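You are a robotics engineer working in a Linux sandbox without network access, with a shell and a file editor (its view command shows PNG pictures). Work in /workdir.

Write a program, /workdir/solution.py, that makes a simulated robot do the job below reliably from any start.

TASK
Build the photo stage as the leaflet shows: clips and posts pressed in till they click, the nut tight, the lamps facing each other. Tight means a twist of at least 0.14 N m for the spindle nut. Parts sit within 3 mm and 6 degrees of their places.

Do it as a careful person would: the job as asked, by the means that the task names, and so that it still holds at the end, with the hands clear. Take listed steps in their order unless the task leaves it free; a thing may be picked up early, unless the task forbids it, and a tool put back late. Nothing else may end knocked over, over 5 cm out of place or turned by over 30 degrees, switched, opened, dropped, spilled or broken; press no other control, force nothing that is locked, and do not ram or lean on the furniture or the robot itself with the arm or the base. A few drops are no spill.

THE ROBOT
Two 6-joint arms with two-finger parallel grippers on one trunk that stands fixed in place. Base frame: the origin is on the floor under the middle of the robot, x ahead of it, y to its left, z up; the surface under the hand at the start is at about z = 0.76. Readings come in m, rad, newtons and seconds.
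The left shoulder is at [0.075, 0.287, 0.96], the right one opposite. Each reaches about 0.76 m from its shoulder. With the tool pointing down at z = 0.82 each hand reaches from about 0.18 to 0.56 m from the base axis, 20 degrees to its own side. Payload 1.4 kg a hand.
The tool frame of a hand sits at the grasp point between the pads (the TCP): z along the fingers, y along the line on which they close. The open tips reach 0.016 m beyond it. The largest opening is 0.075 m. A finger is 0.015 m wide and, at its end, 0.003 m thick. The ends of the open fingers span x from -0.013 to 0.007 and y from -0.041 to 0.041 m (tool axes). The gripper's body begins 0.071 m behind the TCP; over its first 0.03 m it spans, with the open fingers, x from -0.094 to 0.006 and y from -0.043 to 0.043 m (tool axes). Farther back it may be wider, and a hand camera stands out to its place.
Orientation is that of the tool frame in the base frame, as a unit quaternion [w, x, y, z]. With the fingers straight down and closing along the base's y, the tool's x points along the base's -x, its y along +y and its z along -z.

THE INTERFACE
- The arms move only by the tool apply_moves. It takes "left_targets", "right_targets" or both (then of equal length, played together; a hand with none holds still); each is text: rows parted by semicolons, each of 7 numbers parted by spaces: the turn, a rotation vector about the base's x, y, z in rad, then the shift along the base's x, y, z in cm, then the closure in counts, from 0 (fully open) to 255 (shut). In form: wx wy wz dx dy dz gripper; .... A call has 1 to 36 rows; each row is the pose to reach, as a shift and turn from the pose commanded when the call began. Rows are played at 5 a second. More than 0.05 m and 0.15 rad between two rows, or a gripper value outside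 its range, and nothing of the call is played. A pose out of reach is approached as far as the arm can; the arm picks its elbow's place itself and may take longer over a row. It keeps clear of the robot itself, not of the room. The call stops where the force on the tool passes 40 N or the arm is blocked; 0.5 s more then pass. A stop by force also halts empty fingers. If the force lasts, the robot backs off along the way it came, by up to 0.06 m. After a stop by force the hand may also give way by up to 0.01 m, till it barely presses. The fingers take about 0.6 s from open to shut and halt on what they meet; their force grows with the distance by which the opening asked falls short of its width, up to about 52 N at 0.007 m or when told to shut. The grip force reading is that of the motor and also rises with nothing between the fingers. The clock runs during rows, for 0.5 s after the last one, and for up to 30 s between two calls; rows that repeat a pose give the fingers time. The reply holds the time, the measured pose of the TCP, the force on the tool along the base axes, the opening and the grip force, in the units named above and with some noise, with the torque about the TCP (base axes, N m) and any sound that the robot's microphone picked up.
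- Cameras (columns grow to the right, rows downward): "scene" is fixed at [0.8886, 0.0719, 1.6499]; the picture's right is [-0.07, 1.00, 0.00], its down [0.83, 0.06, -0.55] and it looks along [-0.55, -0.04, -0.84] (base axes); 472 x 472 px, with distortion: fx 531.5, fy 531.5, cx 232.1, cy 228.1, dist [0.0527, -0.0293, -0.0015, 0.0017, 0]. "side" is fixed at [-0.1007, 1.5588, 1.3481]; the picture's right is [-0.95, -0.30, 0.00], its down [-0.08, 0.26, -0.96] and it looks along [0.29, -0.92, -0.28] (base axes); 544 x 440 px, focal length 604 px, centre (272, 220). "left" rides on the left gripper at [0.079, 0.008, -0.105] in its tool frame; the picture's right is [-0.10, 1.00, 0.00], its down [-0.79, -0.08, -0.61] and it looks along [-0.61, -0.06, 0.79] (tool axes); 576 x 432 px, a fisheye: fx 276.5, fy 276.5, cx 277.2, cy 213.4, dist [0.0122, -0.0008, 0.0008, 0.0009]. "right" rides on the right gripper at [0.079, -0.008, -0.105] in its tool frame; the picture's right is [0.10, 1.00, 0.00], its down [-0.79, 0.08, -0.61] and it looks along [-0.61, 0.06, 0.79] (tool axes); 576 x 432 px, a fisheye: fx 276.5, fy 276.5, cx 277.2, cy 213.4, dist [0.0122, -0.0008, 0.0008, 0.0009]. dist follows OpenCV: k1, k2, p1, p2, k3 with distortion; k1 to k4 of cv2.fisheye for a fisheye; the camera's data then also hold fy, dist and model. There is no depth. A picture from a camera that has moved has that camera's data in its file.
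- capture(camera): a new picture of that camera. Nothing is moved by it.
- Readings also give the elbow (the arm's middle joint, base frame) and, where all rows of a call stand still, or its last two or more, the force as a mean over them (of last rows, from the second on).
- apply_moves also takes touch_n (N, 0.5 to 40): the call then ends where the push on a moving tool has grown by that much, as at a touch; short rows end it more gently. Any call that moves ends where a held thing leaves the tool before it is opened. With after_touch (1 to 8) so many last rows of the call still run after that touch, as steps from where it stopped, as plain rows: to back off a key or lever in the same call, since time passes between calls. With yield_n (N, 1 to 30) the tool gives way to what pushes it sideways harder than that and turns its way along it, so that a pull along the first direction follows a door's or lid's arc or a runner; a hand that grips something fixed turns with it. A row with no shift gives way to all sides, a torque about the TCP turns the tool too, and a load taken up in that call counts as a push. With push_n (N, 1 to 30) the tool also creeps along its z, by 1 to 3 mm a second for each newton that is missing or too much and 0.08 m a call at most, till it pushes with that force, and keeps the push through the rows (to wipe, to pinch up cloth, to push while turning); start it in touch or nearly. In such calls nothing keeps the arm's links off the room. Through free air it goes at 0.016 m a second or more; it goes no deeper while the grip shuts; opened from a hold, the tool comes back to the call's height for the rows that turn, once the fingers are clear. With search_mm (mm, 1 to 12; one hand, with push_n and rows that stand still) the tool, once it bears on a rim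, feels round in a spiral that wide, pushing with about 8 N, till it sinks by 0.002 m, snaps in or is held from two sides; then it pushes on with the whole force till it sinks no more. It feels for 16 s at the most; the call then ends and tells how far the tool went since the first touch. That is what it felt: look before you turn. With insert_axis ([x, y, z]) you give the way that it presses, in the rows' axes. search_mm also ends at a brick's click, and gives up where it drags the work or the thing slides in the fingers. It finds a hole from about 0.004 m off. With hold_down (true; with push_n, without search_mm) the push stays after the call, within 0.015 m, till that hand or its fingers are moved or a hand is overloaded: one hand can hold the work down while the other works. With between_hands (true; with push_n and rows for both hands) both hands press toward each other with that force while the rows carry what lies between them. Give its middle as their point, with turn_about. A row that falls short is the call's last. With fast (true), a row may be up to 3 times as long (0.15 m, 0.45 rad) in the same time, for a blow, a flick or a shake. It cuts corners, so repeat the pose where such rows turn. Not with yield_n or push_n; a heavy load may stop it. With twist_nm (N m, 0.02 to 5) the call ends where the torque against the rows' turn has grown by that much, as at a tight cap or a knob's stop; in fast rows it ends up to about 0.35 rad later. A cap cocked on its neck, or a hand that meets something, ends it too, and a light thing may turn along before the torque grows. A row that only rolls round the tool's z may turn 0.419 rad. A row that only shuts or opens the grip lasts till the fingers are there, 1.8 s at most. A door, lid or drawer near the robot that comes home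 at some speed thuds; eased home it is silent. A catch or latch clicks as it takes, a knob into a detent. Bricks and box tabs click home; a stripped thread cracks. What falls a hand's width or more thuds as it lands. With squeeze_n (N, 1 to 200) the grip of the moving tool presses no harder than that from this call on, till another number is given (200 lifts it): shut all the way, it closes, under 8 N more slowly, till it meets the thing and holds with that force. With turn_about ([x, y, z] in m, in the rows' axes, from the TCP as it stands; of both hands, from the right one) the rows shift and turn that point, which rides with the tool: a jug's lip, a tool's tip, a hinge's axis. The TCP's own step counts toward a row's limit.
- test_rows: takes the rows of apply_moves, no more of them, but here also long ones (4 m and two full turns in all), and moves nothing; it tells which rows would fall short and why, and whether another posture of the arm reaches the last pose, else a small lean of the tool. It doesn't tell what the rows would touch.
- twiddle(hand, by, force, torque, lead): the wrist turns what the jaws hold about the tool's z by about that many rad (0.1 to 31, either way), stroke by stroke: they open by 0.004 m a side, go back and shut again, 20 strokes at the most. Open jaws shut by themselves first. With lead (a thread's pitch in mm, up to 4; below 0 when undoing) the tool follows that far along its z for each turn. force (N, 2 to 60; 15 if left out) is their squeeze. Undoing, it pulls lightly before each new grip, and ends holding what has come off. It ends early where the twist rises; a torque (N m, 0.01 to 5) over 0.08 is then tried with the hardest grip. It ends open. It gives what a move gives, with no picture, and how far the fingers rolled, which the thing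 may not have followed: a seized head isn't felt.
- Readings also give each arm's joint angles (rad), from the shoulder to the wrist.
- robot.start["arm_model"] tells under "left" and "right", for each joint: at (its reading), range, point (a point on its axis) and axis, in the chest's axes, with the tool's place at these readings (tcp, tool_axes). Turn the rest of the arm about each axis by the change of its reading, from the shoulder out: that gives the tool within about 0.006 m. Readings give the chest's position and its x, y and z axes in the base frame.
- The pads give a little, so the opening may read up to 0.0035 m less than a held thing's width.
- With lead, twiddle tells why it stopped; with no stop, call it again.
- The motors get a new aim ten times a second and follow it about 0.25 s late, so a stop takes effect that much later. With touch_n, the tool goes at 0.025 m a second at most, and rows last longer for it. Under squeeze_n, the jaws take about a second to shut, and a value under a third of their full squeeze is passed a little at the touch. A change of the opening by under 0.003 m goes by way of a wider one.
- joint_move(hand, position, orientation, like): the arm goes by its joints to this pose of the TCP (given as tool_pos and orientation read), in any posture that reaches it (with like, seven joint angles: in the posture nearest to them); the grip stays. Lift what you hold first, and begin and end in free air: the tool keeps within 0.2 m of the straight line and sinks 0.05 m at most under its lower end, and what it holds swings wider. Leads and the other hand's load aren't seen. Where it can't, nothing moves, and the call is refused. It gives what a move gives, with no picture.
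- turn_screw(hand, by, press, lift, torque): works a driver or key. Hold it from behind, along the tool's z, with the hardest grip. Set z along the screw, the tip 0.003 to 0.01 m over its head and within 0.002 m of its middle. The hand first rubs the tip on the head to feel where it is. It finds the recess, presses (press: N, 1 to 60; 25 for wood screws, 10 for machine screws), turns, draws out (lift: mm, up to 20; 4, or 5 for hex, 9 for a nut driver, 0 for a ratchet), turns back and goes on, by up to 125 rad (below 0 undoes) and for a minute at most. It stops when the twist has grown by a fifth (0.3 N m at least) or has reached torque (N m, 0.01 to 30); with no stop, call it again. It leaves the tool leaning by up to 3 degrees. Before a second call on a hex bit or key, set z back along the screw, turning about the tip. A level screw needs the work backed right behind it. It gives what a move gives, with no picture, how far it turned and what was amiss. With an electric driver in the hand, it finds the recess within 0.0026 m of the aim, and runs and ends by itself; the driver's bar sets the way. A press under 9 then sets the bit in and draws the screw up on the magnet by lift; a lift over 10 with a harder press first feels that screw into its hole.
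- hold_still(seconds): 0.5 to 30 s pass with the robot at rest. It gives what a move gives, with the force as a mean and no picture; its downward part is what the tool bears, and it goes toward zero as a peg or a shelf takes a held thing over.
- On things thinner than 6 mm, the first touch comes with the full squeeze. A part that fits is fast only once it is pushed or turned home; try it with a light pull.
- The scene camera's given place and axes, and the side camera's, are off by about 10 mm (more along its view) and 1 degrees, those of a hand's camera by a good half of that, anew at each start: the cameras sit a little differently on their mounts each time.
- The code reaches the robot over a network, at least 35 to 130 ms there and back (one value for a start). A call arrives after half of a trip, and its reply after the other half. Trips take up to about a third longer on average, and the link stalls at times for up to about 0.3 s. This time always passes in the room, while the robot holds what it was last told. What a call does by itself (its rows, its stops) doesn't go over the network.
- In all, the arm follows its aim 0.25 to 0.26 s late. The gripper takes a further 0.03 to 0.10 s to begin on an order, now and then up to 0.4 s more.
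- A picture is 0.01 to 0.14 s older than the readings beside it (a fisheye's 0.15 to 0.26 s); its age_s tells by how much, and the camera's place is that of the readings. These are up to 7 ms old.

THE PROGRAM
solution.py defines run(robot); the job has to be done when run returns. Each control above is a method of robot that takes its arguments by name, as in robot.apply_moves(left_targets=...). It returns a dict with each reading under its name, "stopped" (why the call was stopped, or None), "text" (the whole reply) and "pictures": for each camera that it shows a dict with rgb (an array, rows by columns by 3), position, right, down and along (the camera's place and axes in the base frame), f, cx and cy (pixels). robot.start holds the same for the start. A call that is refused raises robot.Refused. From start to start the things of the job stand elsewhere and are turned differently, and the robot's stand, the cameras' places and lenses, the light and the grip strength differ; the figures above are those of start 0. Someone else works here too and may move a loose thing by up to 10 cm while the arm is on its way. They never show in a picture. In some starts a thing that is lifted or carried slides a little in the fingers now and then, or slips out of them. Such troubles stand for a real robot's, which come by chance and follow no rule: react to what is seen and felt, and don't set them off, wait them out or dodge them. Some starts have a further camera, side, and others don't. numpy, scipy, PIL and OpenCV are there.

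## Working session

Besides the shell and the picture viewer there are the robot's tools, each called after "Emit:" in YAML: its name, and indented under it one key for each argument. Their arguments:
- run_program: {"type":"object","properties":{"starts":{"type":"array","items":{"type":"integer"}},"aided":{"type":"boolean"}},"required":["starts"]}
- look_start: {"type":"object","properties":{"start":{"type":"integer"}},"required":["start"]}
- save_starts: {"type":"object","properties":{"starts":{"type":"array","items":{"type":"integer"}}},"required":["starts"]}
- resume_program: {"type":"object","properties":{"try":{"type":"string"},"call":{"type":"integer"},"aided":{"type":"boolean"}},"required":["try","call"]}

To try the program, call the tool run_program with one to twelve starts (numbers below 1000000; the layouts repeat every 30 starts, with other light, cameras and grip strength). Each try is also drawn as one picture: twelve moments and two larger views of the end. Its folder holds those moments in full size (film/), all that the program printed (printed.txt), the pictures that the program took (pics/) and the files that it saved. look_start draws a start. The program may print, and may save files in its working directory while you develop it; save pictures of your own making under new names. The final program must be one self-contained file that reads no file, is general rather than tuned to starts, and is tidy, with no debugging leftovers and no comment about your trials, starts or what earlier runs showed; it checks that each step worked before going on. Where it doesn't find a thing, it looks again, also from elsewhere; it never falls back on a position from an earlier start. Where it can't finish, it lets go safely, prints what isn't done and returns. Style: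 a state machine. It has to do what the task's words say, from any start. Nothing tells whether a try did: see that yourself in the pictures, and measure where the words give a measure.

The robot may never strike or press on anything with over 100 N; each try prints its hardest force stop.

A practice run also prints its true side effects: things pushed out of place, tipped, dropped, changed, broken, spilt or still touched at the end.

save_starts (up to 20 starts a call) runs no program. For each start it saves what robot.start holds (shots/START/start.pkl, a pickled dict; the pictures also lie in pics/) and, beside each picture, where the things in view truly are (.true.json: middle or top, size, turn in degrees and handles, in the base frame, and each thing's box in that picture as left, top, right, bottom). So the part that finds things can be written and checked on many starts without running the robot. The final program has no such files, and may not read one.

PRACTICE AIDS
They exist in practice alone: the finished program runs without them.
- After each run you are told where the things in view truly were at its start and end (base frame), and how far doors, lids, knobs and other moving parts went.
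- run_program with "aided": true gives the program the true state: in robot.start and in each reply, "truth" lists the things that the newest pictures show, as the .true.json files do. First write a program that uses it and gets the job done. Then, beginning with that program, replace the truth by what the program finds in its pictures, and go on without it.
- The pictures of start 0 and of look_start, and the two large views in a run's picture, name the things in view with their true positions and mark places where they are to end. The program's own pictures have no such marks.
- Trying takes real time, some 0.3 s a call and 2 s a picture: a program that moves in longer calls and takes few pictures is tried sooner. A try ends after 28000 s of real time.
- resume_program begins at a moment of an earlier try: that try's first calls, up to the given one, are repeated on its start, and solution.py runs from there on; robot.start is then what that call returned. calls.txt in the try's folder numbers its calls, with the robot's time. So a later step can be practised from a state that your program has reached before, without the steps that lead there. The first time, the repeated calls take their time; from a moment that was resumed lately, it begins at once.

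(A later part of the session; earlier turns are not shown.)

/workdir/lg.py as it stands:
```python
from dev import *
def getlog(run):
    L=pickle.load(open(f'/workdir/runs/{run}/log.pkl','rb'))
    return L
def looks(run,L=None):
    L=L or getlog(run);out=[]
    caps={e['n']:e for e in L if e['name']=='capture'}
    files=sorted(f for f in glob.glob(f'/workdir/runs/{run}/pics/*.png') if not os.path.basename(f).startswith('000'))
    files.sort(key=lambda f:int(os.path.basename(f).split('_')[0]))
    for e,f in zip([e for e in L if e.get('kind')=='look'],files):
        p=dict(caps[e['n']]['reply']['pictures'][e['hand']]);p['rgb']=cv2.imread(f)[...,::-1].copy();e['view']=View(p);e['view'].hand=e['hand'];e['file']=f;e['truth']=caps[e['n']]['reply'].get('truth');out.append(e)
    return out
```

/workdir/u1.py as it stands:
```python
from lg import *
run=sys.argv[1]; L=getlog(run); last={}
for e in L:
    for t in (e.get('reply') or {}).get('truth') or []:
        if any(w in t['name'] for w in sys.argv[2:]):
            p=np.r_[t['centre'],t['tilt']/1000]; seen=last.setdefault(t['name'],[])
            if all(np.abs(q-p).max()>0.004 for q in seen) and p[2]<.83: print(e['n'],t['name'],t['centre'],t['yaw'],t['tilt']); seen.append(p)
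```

```bash
cd /workdir && sed -n 536,582p runs/017_start55/trace.txt | cut -c1-190; ./py cr.py 017_start55 clip 413 428 443 459; cat cr.py | head -30
```

```text
409 809 == finishing plinth wall 1791 cpu 31 mem 240
409 809 == choosing plinth wall 1791 cpu 31 mem 240
409 809 [409] bother (left clip,clip) -> 0.7466 
409 809 [409] bother (right clip,clip) -> 0.5662 
409 809 [409] bother (left clip,clip) -> 0.5662 
409 809 [409] bother (right clip,clip) -> 0.7466 
409 809 == planning left clip wall 1792 cpu 32 mem 240
409 809 [409] plan ([0.5039 0.2573 0.777 ],left clip,None) -> Plan(Opt(left 0.47 w20 z[ 0.016  -0.6208 -0.7838] at [ 0.49   -0.0446  0.7711]), seat, Opt(left 0.28 w20 z[-0.001  -0.6157 -0.78
409 809 == taking left clip wall 1792 cpu 32 mem 240
409 809     [409] way_to (right,[-0.6603 -0.1595  1.6962  1.1798  0.0102  0.0002],0.0748,False) -> ([ 0.6515  0.476   1.919  -0.1837  0.6395  0.1915],[ 0.6382  0.4695  1.9168 -0.1698  0.6331
410 817   [409] park (right) -> None 
410 817   [410] way_to (left,[-0.5512  0.9111  1.0826  0.7171 -0.5783 -0.8704],0.075,True) -> ([-0.2582  0.1716  2.1368  0.236   0.006   0.078 ],[-0.2636  0.1824  2.1174  0.2477 -0.0048  0.0
413 824   look left pic 49
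413 824     match clip  q 0.00 n 0 s 0.00 [-0.1  0.1  0.4] [-0.4  2.6 -1.7]
413 824     match clip loose q 0.00 n 0 s 0.00 [-0.1  0.  -0.2] [-0.9  3.3 -1. ]
413 824 [409] grip (clip,Opt(left 0.47 w20 z[ 0.016  -0.6208 -0.7838] at [ 0.49   -0.0446  0.7711])) RAISED Lost('the clip is not where it was')
413 824 TROUBLE the clip is not where it was
413 824 == retreating left clip wall 1812 cpu 32 mem 240
413 824 == planning left clip wall 1812 cpu 32 mem 240
413 824 == seeking left clip wall 1812 cpu 32 mem 240
413 824     [413] way_to (left,[ 0.6554 -0.1332  1.6731  1.1896 -0.0402 -0.0321],0.0749,False) -> ([-0.5526  0.8924  1.0726  0.7339 -0.581  -0.8732],[-0.5526  0.8394  1.0726  0.7869 -0.581  
414 832   [413] park (left) -> None 
414 832   [414] way_to (right,[ 0.4694  0.717   0.7616  1.3546 -0.1977  0.3427],0.075,True) -> ([-0.6598 -0.1567  1.6853  1.1831  0.0109  0.0015],[-0.6441 -0.1445  1.6724  1.1855  0.008   0.
417 838   look right pic 50
417 838     match base  q 0.89 n 206 s 0.73 [0.4 0.  0.2] [1.1 0.2 0.5]
417 838   [417] park (left) -> None 
417 838   [417] way_to (right,[ 0.7601  0.7055  0.9086  1.4035 -0.1954 -0.0594],0.075,True) -> ([ 0.4809  0.722   0.7598  1.3604 -0.1943  0.326 ],[ 0.5216  0.7196  0.7815  1.3667 -0.1945  0.
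420 841   look right pic 51
420 841     match base  q 0.88 n 234 s 0.70 [ 0.3 -0.1 -0.1] [0.9 0.1 2.5]
420 841     [420] way_to (right,[-0.6648 -0.1532  1.6907  1.1818  0.0108 -0.0022],0.0748,False) -> ([ 0.7512  0.7116  0.8975  1.4114 -0.1968 -0.054 ],[ 0.7388  0.704   0.9045  1.4094 -0.195 
421 848   [420] park (right) -> None 
421 848   [421] way_to (left,[-0.6377  0.8379  0.7358  1.2291  0.2284 -0.0333],0.075,True) -> ([ 0.6517 -0.1349  1.6741  1.1911 -0.0356 -0.0297],[ 0.6376 -0.1242  1.6638  1.1915 -0.0328 -0.0
424 855   look left pic 52
424 855     match base  q 0.96 n 79 s 0.74 [ 0.1  0.2 -0. ] [-0.1 -0.3 -1.2]
424 855   found clip 1.16 [ 0.4909 -0.0449  0.7886] z [-0.0122  0.011   0.9999] x [ 0.0041  0.9999 -0.0109]
424 855 [413] seek (clip,[0.5039 0.2573 0.777 ]) -> None 
424 855 == planning left clip wall 1865 cpu 34 mem 240
424 855 [424] plan ([0.504  0.2572 0.777 ],left clip,None) -> Plan(Opt(left 0.67 w20 z[ 0.0071 -0.6243 -0.7812] at [ 0.4911 -0.0451  0.7716]), seat, Opt(left 0.28 w20 z[-0.0008 -0.6156 -0.78
424 855 == taking left clip wall 1866 cpu 34 mem 240
424 855   [424] way_to (left,[-0.5531  0.9264  1.0597  0.7359 -0.5893 -0.8819],0.075,True) -> ([-0.6368  0.8392  0.7517  1.2078  0.2032 -0.0672],[-0.6274  0.849   0.7864  1.1547  0.1139 -0.1
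428 861   look left pic 53
428 861     match clip  q 0.00 n 0 s 0.00 [-0.1  0.1  0.4] [-1.3  2.1 -1.7]
428 861     match clip loose q 0.00 n 0 s 0.00 [-0.2  0.   0.9] [-1.4  2.7 -0.9]
428 861 [424] grip (clip,Opt(left 0.67 w20 z[ 0.0071 -0.6243 -0.7812] at [ 0.4911 -0.0451  0.7716])) RAISED Lost('the clip is not where it was')
428 861 TROUBLE the clip is not where it was
428 861 == retreating left clip wall 1879 cpu 34 mem 240
428 861 == planning left clip wall 1879 cpu 34 mem 240
"""python cr.py run thing n n n ... : crops round a thing (as estimated)"""
from lg import *
def crop(lk,P,half=.05,out=300):
    v=lk['view']; c=v.project(P,lk['cam']); s=int(min(400,2*half*v.f[0]/np.linalg.norm(P-lk['cam'][:3,3])))
    lo=np.clip(c-s/2,0,[v.w-s,v.h-s]).astype(int)
    return cv2.resize((((v.rgb[lo[1]:lo[1]+s,lo[0]:lo[0]+s]/255.)**.7)*255).astype(np.uint8),(out,out),interpolation=cv2.INTER_CUBIC)
if __name__=='__main__':
    run,name=sys.argv[1:3]; L=getlog(run); V={e['n']:e for e in looks(run,L)}; ims=[]
    for n in map(int,sys.argv[3:]):
        m=[e for e in L if e.get('kind')=='match' and e['thing']==name and e['view']==n]
        P=apply(m[0]['T0'],KINDS[name].middle)
        ims.append((str(n),crop(V[n],P)))
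    save('cr',ims,4,300,300)
```

View /workdir/v/cr.png

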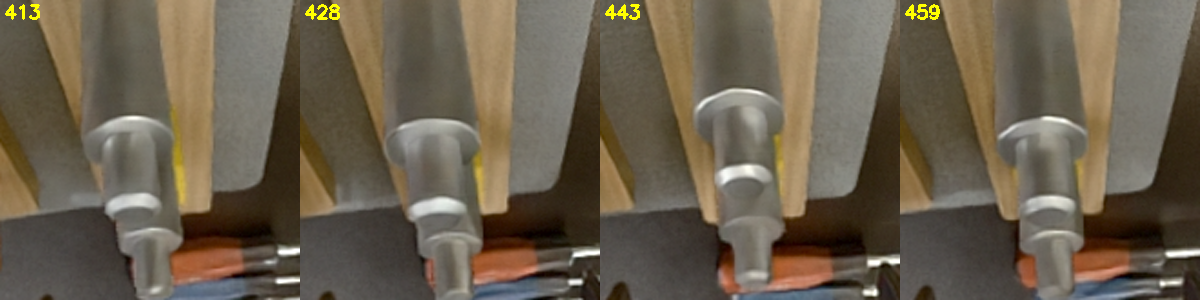

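```bash
cd /workdir && cat src/plan.py
```

```text
# ---------------------------------------------------------------- choosing grasps

SIDE_GAP = 0.007
LIFT, SHOVE = 0.045, 0.04
# with the elbow's angle under this, the arm can be set less and less finely
BENT = 1.15
# what it costs to put a part down and take it anew; a grasp that costs over 1 is shaky, and may be worth that
DETOUR = 0.8
Option = collections.namedtuple('Option', 'cost hand grasp pose')
Plan = collections.namedtuple('Plan', 'take way then')


class Grasp:
    """A pose of the tool on a part, the point between the pads, and the part's width there.
    A flat grasp reaches down to what the part lies on; a rough one only serves to shift it."""

    def __init__(self, T, point, width, cost=0.0, flat=False, rough=False):
        self.T, self.point, self.width, self.cost, self.flat, self.rough = T, point, width, cost, flat, rough
        self.opening = width and min(OPENING, width + 2 * SIDE_GAP - 0.004 * rough)

    def turned(self, turn):
        return Grasp(turn @ self.T, apply(turn, self.point), self.width, self.cost, self.flat, self.rough)


def hand_gap(hand, T, width, P):
    """How far some points are from a hand at the pose T."""
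    P = apply(inv(T), P)
    return min(s.depth(P).min() for s in finger_solids(round(width * 1000)))


def hand_points(hand, T, width):
    balls = hand_balls(hand, round(width * 1000))
    return apply(T, balls[balls[:, 3] == 0, :3])


@functools.lru_cache(None)
def grasps_of(name):
    kind, grasps = KINDS[name], []
    for hold in kind.holds:
        frame = {'x': rz(np.pi / 2), 'y': np.eye(3), 'z': rx(np.pi / 2)}[hold.axis]
        flips = (0, np.pi) if len(kind.turns) == 1 or hold.axis == 'z' else (0,)
        for lean, flip in itertools.product(np.radians(np.arange(-180, 180, 6) + 2), flips):
            R = frame @ rz(flip) @ ry(-lean) @ DOWN
            T = pose(R, hold.point - hold.depth * R[:, 2])
            if hold.floor is not None:
                if abs(lean) > 0.85:
                    continue
                T[2, 3] += hold.floor - apply(T, [(-0.006, 0, 0.016), (0.0063, 0, 0.016)])[:, 2].min()
            P = hand_points('left', T, hold.width + 0.002)
            palm = finger_solids(0)[2].depth(apply(inv(T), kind.skin)).min()
            if palm > 0.01 and min(s.depth(P).min() for s in kind.solids if s.thick) > 0:
                grasps.append(Grasp(T, apply(T, hold.depth * UP), hold.width, hold.cost, hold.floor is not None))
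    return grasps


def rough_grasps(kind, P):
    """Grasps from all sides on a part that lies at P, whichever way its faces look."""
    points, grasps = apply(P, kind.skin), []
    middle, low, top = apply(P, kind.middle), points[:, 2].min(), points[:, 2].max()
    for heading in np.radians(np.arange(0, 360, 8)):
        across = rz(heading)[:, 1]
        reach = (points - middle) @ across
        skew = np.arccos(np.abs(across @ P[:3, :3]).max())
        for lean, sunk in itertools.product(np.radians([-20, 0, 15, 27, 35, 39, 43, 47, 51]), (0.017, 0.011, 0.007)):
            point = np.r_[(middle + across * (reach.max() + reach.min()) / 2)[:2], max(top - sunk, low + 0.003) + 0.002]
            grasps.append(Grasp(inv(P) @ backed(tool_pose(point, heading, lean), 0.012), apply(inv(P), point),
                                np.ptp(reach), 2 * skew + 60 * (0.017 - sunk), rough=True))
    return grasps


def pokes_of(kind):
    """Poses in which the fingertips press on a part's top: shut, or one on each side of a clip's slot."""
    pokes, top = [], kind.skin[:, 2].max() * UP
    frames = [(np.eye(3), 0.0)] if kind.round else [(np.eye(3), 0.011), (rz(np.pi / 2), 0.0)]
    for (frame, width), lean in itertools.product(frames, np.radians(np.arange(-16, 50, 6))):
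        R = frame @ ry(-lean) @ DOWN
        tip = np.array([np.clip(-R[2, 0] / 0.17, -1, 1) * 0.006, 0, 0.016])
        pokes.append(Grasp(pose(R, top - R @ tip), top, width))
    return pokes


def shoves(kind, P, way):
    """Poses from which the shut fingertips, leaning far out, shove a part that lies at P along a level way."""
    points, middle, grasps = apply(P, kind.skin), apply(P, kind.middle), []
    behind = middle + way * (((points - middle) @ way).min() - 0.004)
    for heading, lean, roll, sunk in itertools.product(range(-70, 71, 10), range(44, 65, 4),
                                                       (-105, -90, -75, -60, 60, 75, 90, 105), (0.005, 0.007)):
        R = tool_pose(middle, *np.radians([heading, lean]))[:3, :3] @ rz(np.radians(roll))
        tips = hand_points('left', pose(R), 0.0)
        lowest = tips[:, 2].min()
        blade = tips[tips[:, 2] < lowest + sunk]
        T = pose(R, np.r_[(behind - blade[(blade @ way).argmax()])[:2], points[:, 2].max() - sunk - lowest])
        grasps.append(Grasp(inv(P) @ T, apply(inv(P), behind), 0.0, abs(R[:, 2] @ way) - 100 * sunk + 0.7))
    return grasps


def hands_gap(giver, A, a, taker, B, b):
    """The gap between two hands with these poses and openings."""
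    if balls_gap(*(moved(T, balls[balls[:, 3] > 0]) for T, balls in
                   ((A, hand_balls(giver, 0)), (B, hand_balls(taker, 0))))) < 0.006:
        return 0.0
    return min(hand_gap(giver, A, a, hand_points(taker, B, b)), hand_gap(taker, B, b, hand_points(giver, A, a)))


def backed(T, d):
    return T @ pose(None, -d * UP)


class Planner:
    """Finds how to bring a thing to a pose: straight, by way of the board, or from hand to hand.
    A whim above zero shakes up the costs, so that other grasps get their turn."""

    def __init__(self, world, thing, board, whim=0):
        self.world, self.thing, self.board, self.kind = world, thing, board, thing.kind
        self.whim, self.chance = min(0.4 * whim, 1.0), np.random.default_rng(whim)
        self.rooms = {hand: Room(world, hand, but=[thing], other=False) for hand in HANDS}
        self.held, self.easy = thing.parent in HANDS, whim > 1
        self.stances = {}

    def effort(self, hand, grasp, P, rise, slack):
        T = P @ grasp.T
        if T[2, 2] > 0.2:
            return np.inf
        q = self.world.joints_for(hand, T, False)
        least = leeway(q)
        if least >= slack:
            least = min(least, 0.03 + leeway(self.world.joints_for(hand, shifted(T, rise * UP), False)))
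        return np.inf if least < slack else 4 * max(0, 0.25 - least) + 1.2 * max(0, BENT - q[2]) + (1 + T[2, 2])

    def squeeze(self, hand, grasp, P, rise, need):
        """A cost for how little room an open hand has on its way down to a grasp."""
        least = 0.008
        for h in (0.006 if self.held and grasp.flat else 0.0025, 0.02, rise):
            T = shifted(P @ grasp.T, h * UP)
            gap_here = self.rooms[hand].clearance(self.world.joints_for(hand, T, False), grasp.opening, T, 0.008)
            if gap_here < need:
                return np.inf
            least = min(least, gap_here + 0.004 * (grasp.flat and h < 0.01))
        return 100 * (0.008 - least)

    def best(self, hand, grasp, goals, rise, bound=np.inf, easy=False):
        """The cheapest of some (cost, pose) goals for one grasp, or None."""
        slack, need = (0.0, 0.0005) if easy or self.easy else (0.03, 0.002)
        found = None
        efforts = [(cost + self.effort(hand, grasp, P, rise, slack), i) for i, (cost, P) in enumerate(goals)]
        for cost, i in sorted(efforts):
            if cost >= bound:
                break
            cost += self.squeeze(hand, grasp, goals[i][1], rise, need)
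            if cost < bound:
                bound, found = cost, Option(cost, hand, grasp, goals[i][1])
        return found

    def options(self, goals, rise, grasps=None):
        """All grasps that serve at one of the goals, the cheapest first."""
        found = [self.best(hand, grasp, goals, rise) for hand in HANDS for grasp in grasps or grasps_of(self.thing.name)]
        found = [o._replace(cost=o.cost + o.grasp.cost + self.whim * self.chance.uniform(0, 2)) for o in found if o]
        return sorted(found, key=lambda o: o.cost)

    def alike(self, P, cost=0.0):
        return [(cost, P @ turn) for turn in self.kind.turns]

    def straight(self, starts, goals, rise, suits=None):
        """The cheapest pair of a start and one of the goals with the same grasp, or None."""
        bound, found = np.inf, None
        for start in starts:
            if start.cost >= bound:
                continue
            some = goals if suits is None else [goal for goal in goals if suits(start, goal[1])]
            end = self.best(start.hand, start.grasp, some, rise, bound - start.cost, self.held)
            if end:
                bound, found = start.cost + end.cost, (start, end)
        return found

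    def spots(self, count=5):
        """Free places on the board, within reach of both hands where that can be."""
        B, size = self.world.pose(self.board), self.kind.size
        room = self.rooms['left']
        places = apply(B, [(x, y, 0) for x in np.arange(-0.135, 0.14, 0.015) for y in np.arange(-0.29, 0.3, 0.015)])
        inside = (np.abs(apply(inv(B), places)[:, :2]) < np.array([0.155, 0.315]) - size).all(1)
        free = np.min([s.depth(apply(into, places + 0.005 * UP)) for s, into in room.solids
                       if s is not self.board.solids[0]], axis=0) - size
        far = np.max([np.abs(np.linalg.norm((places - shoulder(h))[:, :2], axis=1) - 0.36) for h in HANDS], axis=0)
        costs = 6 * far + 25 * np.maximum(0.04 - free, 0) + self.whim * self.chance.uniform(0, 1, len(far))
        costs[~inside | (free < 0.008)] = np.inf
        chosen = []
        for i in np.argsort(costs):
            if costs[i] < np.inf and len(chosen) < count and all(np.linalg.norm(places[i] - p) > 0.05 for p in chosen):
                chosen.append(places[i])
        return chosen

    def layings(self, rest):
        """Poses in which the thing could be put down in one way of lying."""
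        upright = abs(rest[2, 2]) > 0.9
        yaws = np.arange(0, 2 * np.pi / (len(self.kind.turns) if upright else 1) - 0.01, np.pi / 9)
        return [pose(rz(yaw), spot) @ rest for spot in self.spots() for yaw in yaws]

    def stops(self, rest, ends):
        """Where the thing could be put down so that one of the ending grasps can take it from there."""
        goals = []
        for P in self.layings(rest):
            bound = np.inf
            for end in ends[:30]:
                again = self.best(end.hand, end.grasp, self.alike(P), LIFT, bound - end.cost)
                bound = end.cost + again.cost if again else bound
            goals += self.alike(P, bound) if bound < np.inf else []
        return goals

    def handy(self, rest):
        """Places to put the thing down at where no end is in sight yet, with costs left to chance."""
        rng = np.random.default_rng(int(1e6 * abs(self.world.pose(self.thing)[0, 3])))
        return [goal for P in self.layings(rest) for goal in self.alike(P, rng.uniform(0, 2) - rest[2, 2])]

    def meeting(self, start, taker, grasp):
        """Where in the air the thing could be while both hands hold it."""
        giver, world = start.hand, self.world
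        if giver not in self.stances:
            rng, self.stances[giver] = np.random.default_rng(0), []
            for _ in range(2500):
                T = tool_pose(rng.uniform((0.3, -0.1, 0.95), (0.48, 0.1, 1.1)),
                              -SIDE[giver] * rng.uniform(-0.6, 2.2), rng.uniform(-0.3, 1.9))
                T[:3, :3] = T[:3, :3] @ rz(rng.uniform(-1.8, 1.8))
                qs = [world.joints_for(giver, backed(T, d), False) for d in (0, 0.04)]
                if min(map(leeway, qs)) > 0.12:
                    self.stances[giver].append((min(map(leeway, qs)), qs[0], T))
        found, across = [], inv(start.grasp.T) @ grasp.T
        for least, q, T in self.stances[giver]:
            other = world.joints_for(taker, T @ across, False)
            if leeway(other) > 0.1:
                least = min(least, leeway(other), leeway(world.joints_for(taker, backed(T @ across, 0.05), False)))
                found += [(min(least, 0.35) - 0.3 * T[2, 3], len(found), q, T, other)] if least > 0.1 else []
        for _, _, q, T, other in sorted(found, reverse=True)[:25]:
            room, P = self.rooms[giver], T @ inv(start.grasp.T)
            mine, theirs = room.balls(giver, q, T, 0.02), room.balls(taker, other, T @ across, 0.02)
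            if (min(arms_gap(mine[-12:], theirs), arms_gap(theirs[-12:], mine)) > 0.02
                    and apply(P, self.kind.skin)[:, 2].min() > 0.92 and room.clearance(q, 0.02, T) > 0.025
                    and self.rooms[taker].clearance(other, 0.02, T @ across) > 0.025):
                return P
        return None

    def through_air(self, starts, ends):
        need = 0.002 if self.held else 0.004
        pairs = []
        for start, turn in itertools.product(starts, self.kind.turns[::2 if self.kind.round else 1]):
            for end in ends:
                along = start.grasp.T[:3, 2] @ turn[:3, :3] @ end.grasp.T[:3, 2]
                if end.hand != start.hand and along < 0.35:
                    pairs.append((start.cost + end.cost + max(along, -0.4), len(pairs), start, end, turn))
        searches = 0
        for _, _, start, end, turn in sorted(pairs)[:6000]:
            a, b = start.grasp, end.grasp.turned(turn)
            if all(hands_gap(start.hand, backed(a.T, da), wa, end.hand, backed(b.T, db), wb) > need for da, wa, db, wb in
                   ((0, a.width, 0, b.opening), (0, a.opening, 0, b.width), (0, a.width, 0.012, b.opening),
                    (0.012, a.opening, 0, b.width))):
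                P, searches = self.meeting(start, end.hand, b), searches + 1
                if P is not None:
                    return start, Option(end.cost, end.hand, b, P)
                if searches > 120:
                    break
        return None

    def nearer(self):
        """How to shove a thing that lies out of reach along a free way towards an arm, or None."""
        now, found = self.world.pose(self.thing), []
        skin, room = apply(now, self.kind.skin), self.rooms['left']
        for turn in np.radians(np.arange(75, 286, 15)):
            way = rz(turn)[:, 0]
            swept = np.concatenate([skin + s * SHOVE * way + 0.003 * UP for s in (0.5, 1, 1.2)])
            gain = np.subtract(*(min(np.linalg.norm(now[:3, 3] + d * way - shoulder(h)) for h in HANDS) for d in (0, SHOVE)))
            if gain > 0.3 * SHOVE and min(solid.depth(apply(into, swept)).min() for solid, into in room.solids) > 0.002:
                starts = self.options([(1 - gain / SHOVE, now)], LIFT, shoves(self.kind, now, way))
                found.append(self.straight(starts, [(0.0, shifted(now, SHOVE * way))], LIFT))
        return min(filter(None, found), key=lambda pair: pair[0].cost + pair[1].cost, default=None)

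    def starts(self, grasp=None):
        now = self.world.pose(self.thing)
        return [Option(0.0, self.thing.parent, grasp, now)] if self.held else self.options(self.alike(now), LIFT)

    def direct(self, starts, goal, step):
        """The grasp and the turn with which the thing goes straight to its seat; a nut needs room to turn on."""
        def spins(start, P):
            return all(leeway(self.world.joints_for(start.hand, P @ pose(rz(-a)) @ start.grasp.T, False)) > 0.08
                       for a in (0.5, 1.0, 1.5))

        return self.straight([start for start in starts if not start.grasp.rough], self.alike(goal), step.rise,
                             spins if step.fix == 'screw' else None)

    def plan(self, goal, step, grasp=None):
        """The next grasp and what to do with it; grasp is the present one where the thing is held."""
        now, starts = self.world.pose(self.thing), self.starts(grasp)
        direct = self.direct(starts, goal, step)
        bound = direct[1].cost + max(direct[0].grasp.cost - 1, 0) - DETOUR if direct else np.inf
        ends = [end for end in self.options(self.alike(goal), step.rise) if end.cost < bound] if bound > 0 else []
        rests = sorted(self.kind.rests, key=lambda rest: (rest[2, 2] < 0.9, -rest[2, :3] @ now[2, :3]))[:2]
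        for rest in rests:
            found = starts and ends and self.straight(starts, self.stops(rest, ends), LIFT)
            if found:
                return Plan(found[0], 'board', found[1])
        if direct:
            return Plan(direct[0], 'seat', direct[1])
        if not ends:
            raise Trouble('the place of the %s is out of reach' % step.title)
        if rests and not self.held:
            starts = starts + self.options([(1.0, now)], LIFT, rough_grasps(self.kind, now))
        if rests and (not self.held or grasp.rough):
            lying = min((rest @ turn for rest in self.kind.rests for turn in self.kind.turns),
                        key=lambda rest: -rest[2, :3] @ now[2, :3])
            found = self.straight(starts[:20], self.stops(lying, ends) or self.handy(lying), LIFT)
            if found:
                return Plan(found[0], 'board', found[1])
        starts = [start for start in starts if not start.grasp.rough]
        found = self.through_air(starts, ends)
        if found:
            return Plan(found[0], 'air', found[1])
        found = self.straight(starts[:12], [goal for rest in self.kind.rests for goal in self.handy(rest)], LIFT)
        if found:
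            return Plan(found[0], 'board', found[1])
        if self.held:
            return Plan(None, 'aside', None)
        found = self.thing.parent is None and self.kind.rests and self.nearer()
        if found:
            return Plan(found[0], 'shove', found[1])
        raise Trouble('no way to bring the %s to its place' % step.title)
```

```bash
cd /workdir && cat src/fitter.py
```

```text
# ---------------------------------------------------------------- fitting parts into their seats

# how far aside (mm) a part is set down at each try, and before which tries it is looked at
PECKS = ((0, 0), (0, 0), (1.5, 0), (-1.5, 0), (0, 1.5), (0, -1.5), (0, 0), (2, 2), (-2, -2), (2, -2), (-2, 2))
LOOKS = (0, 1, 6)


class Fitter(Handler):
    """Brings held parts into their seats, and looks how they sit."""

    def __init__(self, robot):
        super().__init__(robot)
        self.swerve = {'left': 0.0003, 'right': 0.0009}

    def host(self, step):
        return step.host.thing if step.host else self.base

    def goal(self, step):
        return self.world.pose(self.host(step)) @ step.seat

    def height(self, step):
        """How far a part is above its seat."""
        return (inv(self.goal(step)) @ self.world.pose(step.thing))[2, 3]

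    def tool_at(self, step, height):
        """The pose of the tool at which the held part is at some height over its seat."""
        return shifted(self.world.pose(self.host(step)) @ step.turned, height * UP) @ inv(step.thing.T)

    def hover_pose(self, step):
        """The pose from which a dip of the shoulder brings the held part to the mouth of its seat."""
        hand = step.thing.parent
        q = self.joints_for(hand, self.tool_at(step, step.entry))
        up = q + np.eye(6)[1] * step.hover / jacobian(hand, q)[5, 1]
        return self.world.rough_tool(hand, up) @ inv(self.world.rough_tool(hand, q)) @ self.tool_at(step, step.entry)

    def sight_stage(self, view, step):
        seen = self.observe(view, self.base, spread(0.05, 3, 4, 0.2))
        for mark in step.marks:
            self.observe(view, mark.thing, spread(0.3, 8, 0.2, 0.3) if mark.name == 'lamp' else None)
        return seen

    def sight(self, step, hands):
        """Looks at a held part and its seat; where the base doesn't show, it is looked for."""
        thing, seen, held = step.thing, False, step.thing.T
        for hand in hands:
            view = self.look(hand)
            self.look_at_load(view, thing)
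            seen |= self.sight_stage(view, step)
        if gap(thing.T, held)[1] > 0.2 and self.height(step) > step.entry / 2:
            raise Trouble('the %s has swung round in the fingers' % step.title)
        if not seen and len(hands) > 1:
            self.world.loosen(self.base, spread(0, 15, 50, 0))
            self.lift(thing.parent, 0.06)
            self.find_base(OTHER[thing.parent])
            raise Trouble('the base was not where it had been')

    def watch(self, hand, step, berth):
        """Brings a camera to see a held part and its seat from another side than the holder's camera does,
        and a berth away from where the holder is going; tells whether it could."""
        world, holder, thing = self.world, OTHER[hand], step.thing
        point, home = self.goal(step)[:3, 3] + step.entry * UP, self.tool_at(step, 0)
        room, own = Room(world, hand), unit(world.camera(holder)[:3, 3] - point)
        passage = np.concatenate([room.other, room.balls(holder, self.joints_for(holder, home), home, self.grasp.opening)])
        marks = np.concatenate([apply(world.pose(thing), thing.kind.skin[::len(thing.kind.skin) // 20 + 1]),
                                point + self.chance.normal(0, 0.004, (12, 3)) * [1, 1, 0]])
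        hiding = [(finger_solids(round(self.arms[holder].width * 1000)), world.tool(holder))] + self.standing()
        views = []
        for q, T in viewpoints(world, hand, point + 0.01 * UP, 0.14, 0.4, self.chance, 1500, (-0.3, 1.1), 0.5):
            eye, over = (T @ MOUNTS[hand])[:3, 3], np.abs(apply(inv(self.board.T), T[:3, 3])[:2]) < (0.17, 0.32)
            way, far = unit(eye - point), np.linalg.norm(eye - point)
            if T[2, 3] > (0.84 if over.all() else 0.92):
                cost = 6 * far + abs(way @ own) + way[2] - 2 * (1 - thing.kind.trust) * abs(way @ home[:3, 1])
                views.append((cost + 0.1 * np.abs(q - self.arms[hand].q).sum(), q, T, eye))
        best = None
        for cost, q, T, eye in sorted(views, key=lambda view: view[0])[:400]:
            if best and cost > best[0]:
                break
            if room.clearance(q, OPENING, T, 0.035) > 0.03 and arms_gap(room.balls(hand, q, T, OPENING), passage) > berth:
                rays, far = unit(marks - eye), np.linalg.norm(marks - eye, axis=1)
                along = np.clip(rays @ (room.other[:, :3] - eye).T, 0, far[:, None])
                aside = np.linalg.norm(eye + along[..., None] * rays[:, None] - room.other[:, :3], axis=-1)
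                cost += 3 * np.mean((cast(hiding, eye, rays)[0] < far - 0.012) | (aside < room.other[:, 3]).any(1))
                best = (cost, q) if not best or cost < best[0] else best
        if best is None or room.route(self.arms[hand].q, best[1], OPENING, self.berth) is None:
            self.park(hand)
            return False
        self.travel(hand, best[1], OPENING, polite=False)
        return True

    def check_room(self, step):
        """Makes sure that the hand, as it now holds the part, can bring it all the way home."""
        hand = step.thing.parent
        room = Room(self.world, hand, [step.thing], False)
        for height in (step.entry, 0.006 if self.grasp.flat else 0.0025):
            T = self.tool_at(step, height)
            if room.clearance(self.joints_for(hand, T), self.grasp.width, T) < -0.001:
                raise Trouble('the %s has slid too far in the fingers' % step.title)

    def insert(self, step):
        """Lines a held part up with its seat by two cameras, and tries until it has gone in."""
        world, thing = self.world, step.thing
        hand, arm = thing.parent, self.arms[thing.parent]
        world.loosen(self.base, spread(0, 0.2, 0.4, 0))
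        self.make_room(hand, [self.joints_for(hand, T) for T in (self.hover_pose(step), self.tool_at(step, 0))])
        self.travel_over(hand, self.hover_pose(step), 0.008)
        arm.ease()
        self.sight(step, [hand])
        self.glide(hand, self.hover_pose(step))
        hands, misses = [], 0
        for attempt, aside in enumerate(PECKS):
            if arm.crowded or not hands:
                hands = [hand] + [OTHER[hand]] * self.watch(OTHER[hand], step, 0.015 + 0.04 * attempt)
                arm.crowded = False
            if attempt in LOOKS or misses:
                self.aim_at(step, (0, 0), 0.001)
                self.sight(step, hands)
                self.check_room(step)
            misses = (misses + 1) * (self.aim_at(step, aside, 0.0004) > 0.003)
            if misses > 1:
                raise Trouble('the %s cannot be lined up with its seat' % step.title)
            if misses:
                continue
            arm.heard = []
            self.land(step, aside)
            if self.start_thread(step) if step.fix == 'screw' else self.enter(step) and self.slide_home(step):
                return self.centre(step, hands) if thing.name == 'backdrop' else None
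            if abs(self.height(step) - step.entry) < 0.004 and step.fix != 'screw' and not arm.crowded:
                world.note_height(thing, self.host(step), step.entry - 0.0003 - self.height(step))
            arm.ease()
            if self.height(step) < step.entry - 0.004:
                self.lift(hand, step.entry + 0.002 - self.height(step))
            self.dip(hand, self.height(step) - step.entry - step.hover, thing.T[:3, 3])
        raise Trouble('the %s does not go into its seat' % step.title)

    def mouth(self, step, aside):
        """The pose of the tool at which the held part is at the mouth of its seat, and some mm aside."""
        return shifted(self.tool_at(step, step.entry), np.r_[aside, 0] / 1000)

    def across(self, hand):
        return rz(self.arms[hand].q[0])[:, 1]

    def land(self, step, aside):
        """Dips a part onto its seat, and learns how far the arm swerves across its own plane as it does so."""
        hand, point = step.thing.parent, step.thing.T[:3, 3]
        self.dip(hand, self.height(step) - step.entry + 0.005, point)
        miss = self.miss(hand, self.mouth(step, aside), point)[3:] @ self.across(hand)
        self.swerve[hand] = np.clip(self.swerve[hand] - 0.35 * np.clip(miss, -0.0012, 0.0012), -0.002, 0.002)

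    def aim_at(self, step, aside, within):
        thing = step.thing
        hand, point = thing.parent, thing.T[:3, 3]
        T = shifted(self.mouth(step, aside), -self.swerve[hand] * self.across(hand))
        e = self.foresee(hand, T, point)[0]
        astray = abs(self.height(step) - step.entry - step.hover - 0.003) > 0.01
        if astray or np.linalg.norm(e[3:]) > 0.005 or np.linalg.norm(e[:3]) > 0.06:
            self.glide(hand, self.hover_pose(step))
        return self.line_up(hand, T, point, within, not thing.kind.round)

    def enter(self, step):
        """Wiggles a part that has met the rim; tells whether it is past it."""
        for force, wiggle in ((2, 1.5), (4, 3)):
            if self.height(step) > step.entry - 0.0045:
                self.push(step.thing.parent, step.thing.T[:3, 3], force, 0.003, wiggle, 12)
        return self.height(step) < step.entry - 0.0045

    def slide_home(self, step):
        """Pushes a part on till it stops; gives False where it has gone past its seat, or stuck at the mouth."""
        hand, point = step.thing.parent, step.thing.T[:3, 3]
        stuck, height = 0, self.height(step)
        while stuck < 4 and not (step.fix == 'click' and self.arms[hand].clicked()):
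            self.push(hand, point, (2, 4, 7, 10)[stuck], np.clip(height + 0.002, 0.002, 0.012), min(1.5 * stuck, 2.5),
                      12 if stuck else 6)
            moved, height = height - self.height(step), self.height(step)
            if height < -0.005:
                return False
            if moved < 0.0015:
                if height < 0.002 and step.fix != 'click':
                    break
                stuck += 1
        return height < step.entry - 0.007 or self.arms[hand].clicked()

    def centre(self, step, hands):
        """Slides a card along its clips to the middle, and stands it upright."""
        hand = step.thing.parent
        for _ in range(4):
            self.arms[hand].ease()
            self.sight(step, hands)
            along, across, _ = self.goal(step)[:3, :3].T
            turn, miss = self.miss(hand, self.tool_at(step, 0), step.thing.T[:3, 3]).reshape(2, 3)
            if abs(miss @ along) < 0.001 and abs(turn @ along) < 0.013:
                break
            self.reach(hand, shifted(self.tool_at(step, 0.0005), -(miss @ across) * across), 0.0008)
        if self.height(step) > 0.0012:
            self.dip(hand, self.height(step) + 0.001, step.thing.T[:3, 3])

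    def release(self, step):
        self.let_go(step.thing, self.host(step), step.place, spread(0.8, 2.5, 0.3, 1.5))

    def press_top(self, step):
        """Presses on a part's top with the fingertips, harder and harder; tells whether it has clicked."""
        world, thing = self.world, step.thing
        planner = Planner(world, thing, self.board)
        options = planner.options(planner.alike(world.pose(thing)), 0.03, pokes_of(thing.kind))
        if not options:
            return False
        hand, poke = options[0].hand, options[0].grasp.turned(inv(world.pose(thing)) @ options[0].pose)
        arm, tip = self.arms[hand], apply(inv(poke.T), poke.point)
        self.make_room(hand, [self.joints_for(hand, options[0].pose @ options[0].grasp.T)])
        self.travel_to(hand, shifted(world.pose(thing) @ poke.T, 0.025 * UP), 0.04)
        view = self.look(hand)
        self.sight_stage(view, step)
        self.observe(view, thing)
        arm.open_to(poke.width)
        self.reach(hand, shifted(world.pose(thing) @ poke.T, 0.008 * UP), 0.001)
        arm.heard = []
        for force, travel in ((3, 0.008), (8, 0.002), (13, 0.002), (18, 0.002)):
            if not arm.clicked() and self.miss(hand, world.pose(thing) @ poke.T, tip)[5] < 0.006:
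                self.push(hand, tip, force, travel, 0.0, 6)
        arm.ease()
        self.lift(hand, 0.03)
        return arm.clicked()

    def set_right(self, step):
        """Turns a lamp on its post, or stands a leaning card upright; gives the hand that went to do it."""
        thing = step.thing
        planner = Planner(self.world, thing, self.board, step.troubles)
        options = planner.starts()
        if not options:
            raise Trouble('the %s is out of reach' % step.title)
        if self.grip(thing, options[0]):
            self.reach(thing.parent, self.tool_at(step, 0), 0.001)
            self.release(step)
            step.rightings += 1
        return options[0].hand

    def examine(self, step, views):
        """Takes in a seated part from pictures; tells whether any showed it."""
        seen = False
        for view in views:
            self.sight_stage(view, step)
            seen |= self.observe(view, step.thing, spread(2, 8, 3 if step.name == 'backdrop' else 0.5, 6))
        return seen

    def fault(self, step):
        """What is amiss with a seated part: 'place', 'turn' or None."""
        kind, P = step.thing.kind, self.world.pose(step.thing)
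        seat = nearest_turn(kind, self.goal(step), P)
        e, aside = offset(P, seat), np.linalg.norm((apply(P, kind.middle) - apply(seat, kind.middle))[:2])
        if e[5] > 0.0027 or np.linalg.norm(e[3:5]) > 0.0023 or np.linalg.norm(e[:2]) > 0.08:
            return 'place'
        if step.name == 'backdrop':
            return 'turn' if aside > min(0.0015 + 0.0003 * step.rightings, 0.0029) else None
        return 'place' if aside > 0.0029 else 'turn' if step.name == 'lamp' and abs(e[2]) > 0.05 else None


# ---------------------------------------------------------------- the nut

NOTCH = 0.05
# how far (rad) the wrist's roll is held back beyond its friction: 0.001 stands for 0.01 N m
SNUG, ENOUGH, TIGHT = 0.021, 0.023, 0.031
# how far (rad) the nut surely runs free on its thread, and how far it is turned at the most
FREE_RUN, LONGEST_RUN = 35, 80


class NutFitter(Fitter):
    """Starts the nut on its thread, runs it down stroke by stroke, and tightens it."""

    def __init__(self, robot):
        super().__init__(robot)
        self.run_down = 0.0

    def arcs(self, hand, P, G, width, yaws):
        """The runs of yaws, clockwise, through which a hand can turn the nut at P with the grasp G."""
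        room = Room(self.world, hand, [t for t in self.world.things if t.name in ('nut', 'platter')], False)

        def free(yaw):
            T = P @ pose(rz(yaw)) @ G
            q, over = (self.world.joints_for(hand, shifted(T, h * UP), False) for h in (0, 0.03))
            return leeway(q) > 0.07 and leeway(over) > 0.01 and room.clearance(q, width, T, 0.01) > 0.008

        return [list(run) for ok, run in itertools.groupby(yaws, free) if ok]

    def circle(self, hand, P, G, yaws, sink=0.0):
        return [self.joints_for(hand, shifted(P, -sink * i / len(yaws) * UP) @ pose(rz(yaw)) @ G) for i, yaw in enumerate(yaws)]

    def start_thread(self, step):
        """Turns the nut, which lies on the spindle, and tries with a light pull whether the thread has caught."""
        world, nut = self.world, step.thing
        hand, arm, G = nut.parent, self.arms[nut.parent], inv(nut.T)
        self.push(hand, nut.T[:3, 3], 3, 0.002, 1.2, 9)
        arm.ease()
        P = world.pose(nut)
        arcs = self.arcs(hand, P, G, self.grasp.width, np.arange(0, -2.05, -0.1))
        if abs(self.height(step) - step.entry) > 0.006 or not arcs or arcs[0][0] < 0:
            return False
        goals = self.circle(hand, P, G, arcs[0], 0.0015)
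        self.make_room(hand, goals)
        arm.send(arm.lead(goals))
        arm.ease()
        height = self.height(step)
        self.dip(hand, -0.009, nut.T[:3, 3])
        self.run_down = -arcs[0][-1]
        return self.height(step) < height + 0.005

    def best_stroke(self, step):
        """The hand, the grasp and the yaws of the longest stroke."""
        strokes = []
        for hand, grasp in itertools.product(HANDS, grasps_of('nut')):
            if -0.1 < grasp.T[0, 2] < 0.5:
                G = shifted(grasp.T, 0.003 * UP)
                strokes += [(hand, G, arc) for arc in self.arcs(hand, self.goal(step), G, 0.046, np.arange(6.3, -6.3, -0.1))]
        if not strokes:
            raise Trouble('the spindle is out of reach')
        hand, G, arc = max(strokes, key=lambda stroke: min(len(stroke[2]), 40) - 25 * stroke[1][0, 2] ** 2)
        return hand, G, np.arange(arc[0], max(arc[-1], arc[0] - 4.2), -NOTCH)

    def held_back(self, arm):
        return arm.q[5] - arm.aim[5] - arm.band(arm.q)[1, 5]

    def pinch(self, hand, P, G, force):
        """Shuts the fingers on the nut: higher where they meet the platter's hub, lower where they meet nothing."""
        arm = self.arms[hand]
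        for _ in range(4):
            self.reach(hand, P @ G)
            arm.shut(force)
            if 0.02 < arm.width < 0.03:
                return P
            P = shifted(P, (0.002 if arm.width > 0.025 else -0.003) * UP)
            arm.open_to(0.046)
        raise Trouble('the fingers did not get the nut')

    def stroke(self, hand, P, G, yaws):
        """Grips the nut and turns it till the arc ends or the twist has risen; gives the turn and the last twist.
        While it should run free, the grip is so light that it slips rather than turn the base."""
        arm, free = self.arms[hand], int((FREE_RUN - self.run_down) / NOTCH)
        P = self.pinch(hand, P, pose(rz(yaws[0])) @ G, 14 if free > 0 else GRIP_FORCE)
        goals, k, twist = self.circle(hand, P, G, yaws, 0.0006), 0, 0.0
        while k < min(len(goals) - 1, free if free > 0 else 99) and twist < SNUG:
            k, last = min(min(k + 36, free) if free > 0 else k + 3, len(goals) - 1), k
            aims = arm.lead(goals[k:last:-2][::-1])
            arm.send(aims + aims[-1:])
            twist = self.held_back(arm)
        if twist >= SNUG and free <= 0:
            rate = (goals[k] - goals[k - 1]) / NOTCH
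            for _ in range(8):
                if twist < TIGHT:
                    arm.send([arm.aim + rate * 0.025 * s for s in (0.5, 1, 1)])
                    twist = self.held_back(arm)
        arm.ease()
        arm.open_to(0.046)
        self.run_down += k * NOTCH
        return k * NOTCH, twist

    def tighten(self, step):
        """Turns the nut until two grips in a row find it tight; gives the hand that did it."""
        hand, G, yaws = self.best_stroke(step)
        world, arm, tight = self.world, self.arms[hand], 0
        self.park(OTHER[hand])
        self.travel_to(hand, shifted(self.goal(step), 0.03 * UP) @ pose(rz(yaws[0])) @ G, 0.046)
        for count in range(40):
            if count % 4 == 0 or tight:
                world.loosen(self.base, spread(0, 2 if tight else 0.3, 1.0, 0))
                self.sight_stage(self.look(hand), step)
            careful = self.run_down > FREE_RUN - NOTCH
            P = shifted(self.goal(step), np.interp(self.run_down, (0, FREE_RUN), (0.006, 0.001)) * UP)
            turn, twist = self.stroke(hand, P, G, yaws)
            tight = (careful and twist >= ENOUGH) * (1 + tight * (turn < 0.5))
            if tight == 2 or self.run_down > LONGEST_RUN:
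                break
            back = yaws[:round(turn / NOTCH) + 1:2][::-1]
            arm.follow(self.circle(hand, shifted(P, 0.007 * UP), G, back))
        self.lift(hand, LIFT)
        world.loosen(self.base, spread(0, 3, 2, 0))
        if tight < 2:
            raise Trouble('the nut does not get tight')
        return hand
```

```bash
cd /workdir && grep -n "TROUBLE\|found blue\|== finishing\|HEARD" runs/017_start47/trace.txt | cut -c1-200 | tail -32; ./py u1.py 017_start47 'blue filter' | head -30
```

```text
240:138 284 == finishing bearing ring wall 633 cpu 31 mem 241
321:180 358 == finishing platter wall 785 cpu 33 mem 241
456:371 760 == finishing spindle nut wall 1626 cpu 38 mem 241
539:422 845 == finishing plinth wall 1774 cpu 41 mem 241
638:482 962 HEARD snap
642:485 966 == finishing left clip wall 1976 cpu 46 mem 241
660:492 978 TROUBLE the clip is not where it was
727:534 1062 TROUBLE the left hand did not get the clip
842:604 1214 HEARD snap
846:607 1218 == finishing right clip wall 2387 cpu 61 mem 241
917:641 1287 HEARD snap
921:644 1291 == finishing left post wall 2512 cpu 68 mem 241
986:673 1344 HEARD snap
990:676 1348 == finishing right post wall 2606 cpu 71 mem 241
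1082:713 1418 == finishing left lamp wall 2726 cpu 75 mem 241
1201:777 1540 == finishing right lamp wall 2940 cpu 80 mem 241
1293:813 1608 == finishing orange filter wall 3060 cpu 83 mem 241
1314:824 1637 TROUBLE the blue has left the right hand
1330:837 1651   found blue 0.79 [ 0.5076 -0.0873  0.7726] z [ 0.993  -0.0872  0.0793] x [ 0.0759 -0.0422 -0.9962]
1334:837 1651 TROUBLE no way to bring the blue filter to its place
1404:889 1742     found blue 0.71 [ 0.5509 -0.334   0.773 ] z [ 0.999  -0.0422 -0.0168] x [-0.0242 -0.1823 -0.9829]
1415:892 1755 TROUBLE the blue is not where it was
1486:943 1849     found blue 0.66 [ 0.5536 -0.3344  0.7715] z [ 0.998  -0.0212  0.0592] x [ 0.0575 -0.0707 -0.9958]
1497:946 1860 TROUBLE the blue is not where it was
1568:999 1957     found blue 0.78 [ 0.5027 -0.0871  0.7705] z [-0.9959  0.0348  0.0835] x [-0.082   0.043  -0.9957]
1581:1011 1982 TROUBLE the right hand did not get the blue
1595:1019 2010 TROUBLE no way to bring the blue filter to its place
1668:1071 2108 TROUBLE the blue is not to be found
1739:1121 2208     found blue 0.69 [ 0.5011 -0.0645  0.7741] z [ 0.3809 -0.7956  0.4711] x [ 0.1195 -0.4628 -0.8784]
1750:1124 2219 TROUBLE the blue is not where it was
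1825:1178 2335 TROUBLE the blue is not to be found
2040:1259 2448 == finishing backdrop wall 4724 cpu 165 mem 244
4 blue filter [0.467, -0.096, 0.791] -90.0 0
830 blue filter [0.502, -0.104, 0.798] -95.0 126
1019 blue filter [0.502, -0.085, 0.798] -93.0 133
```

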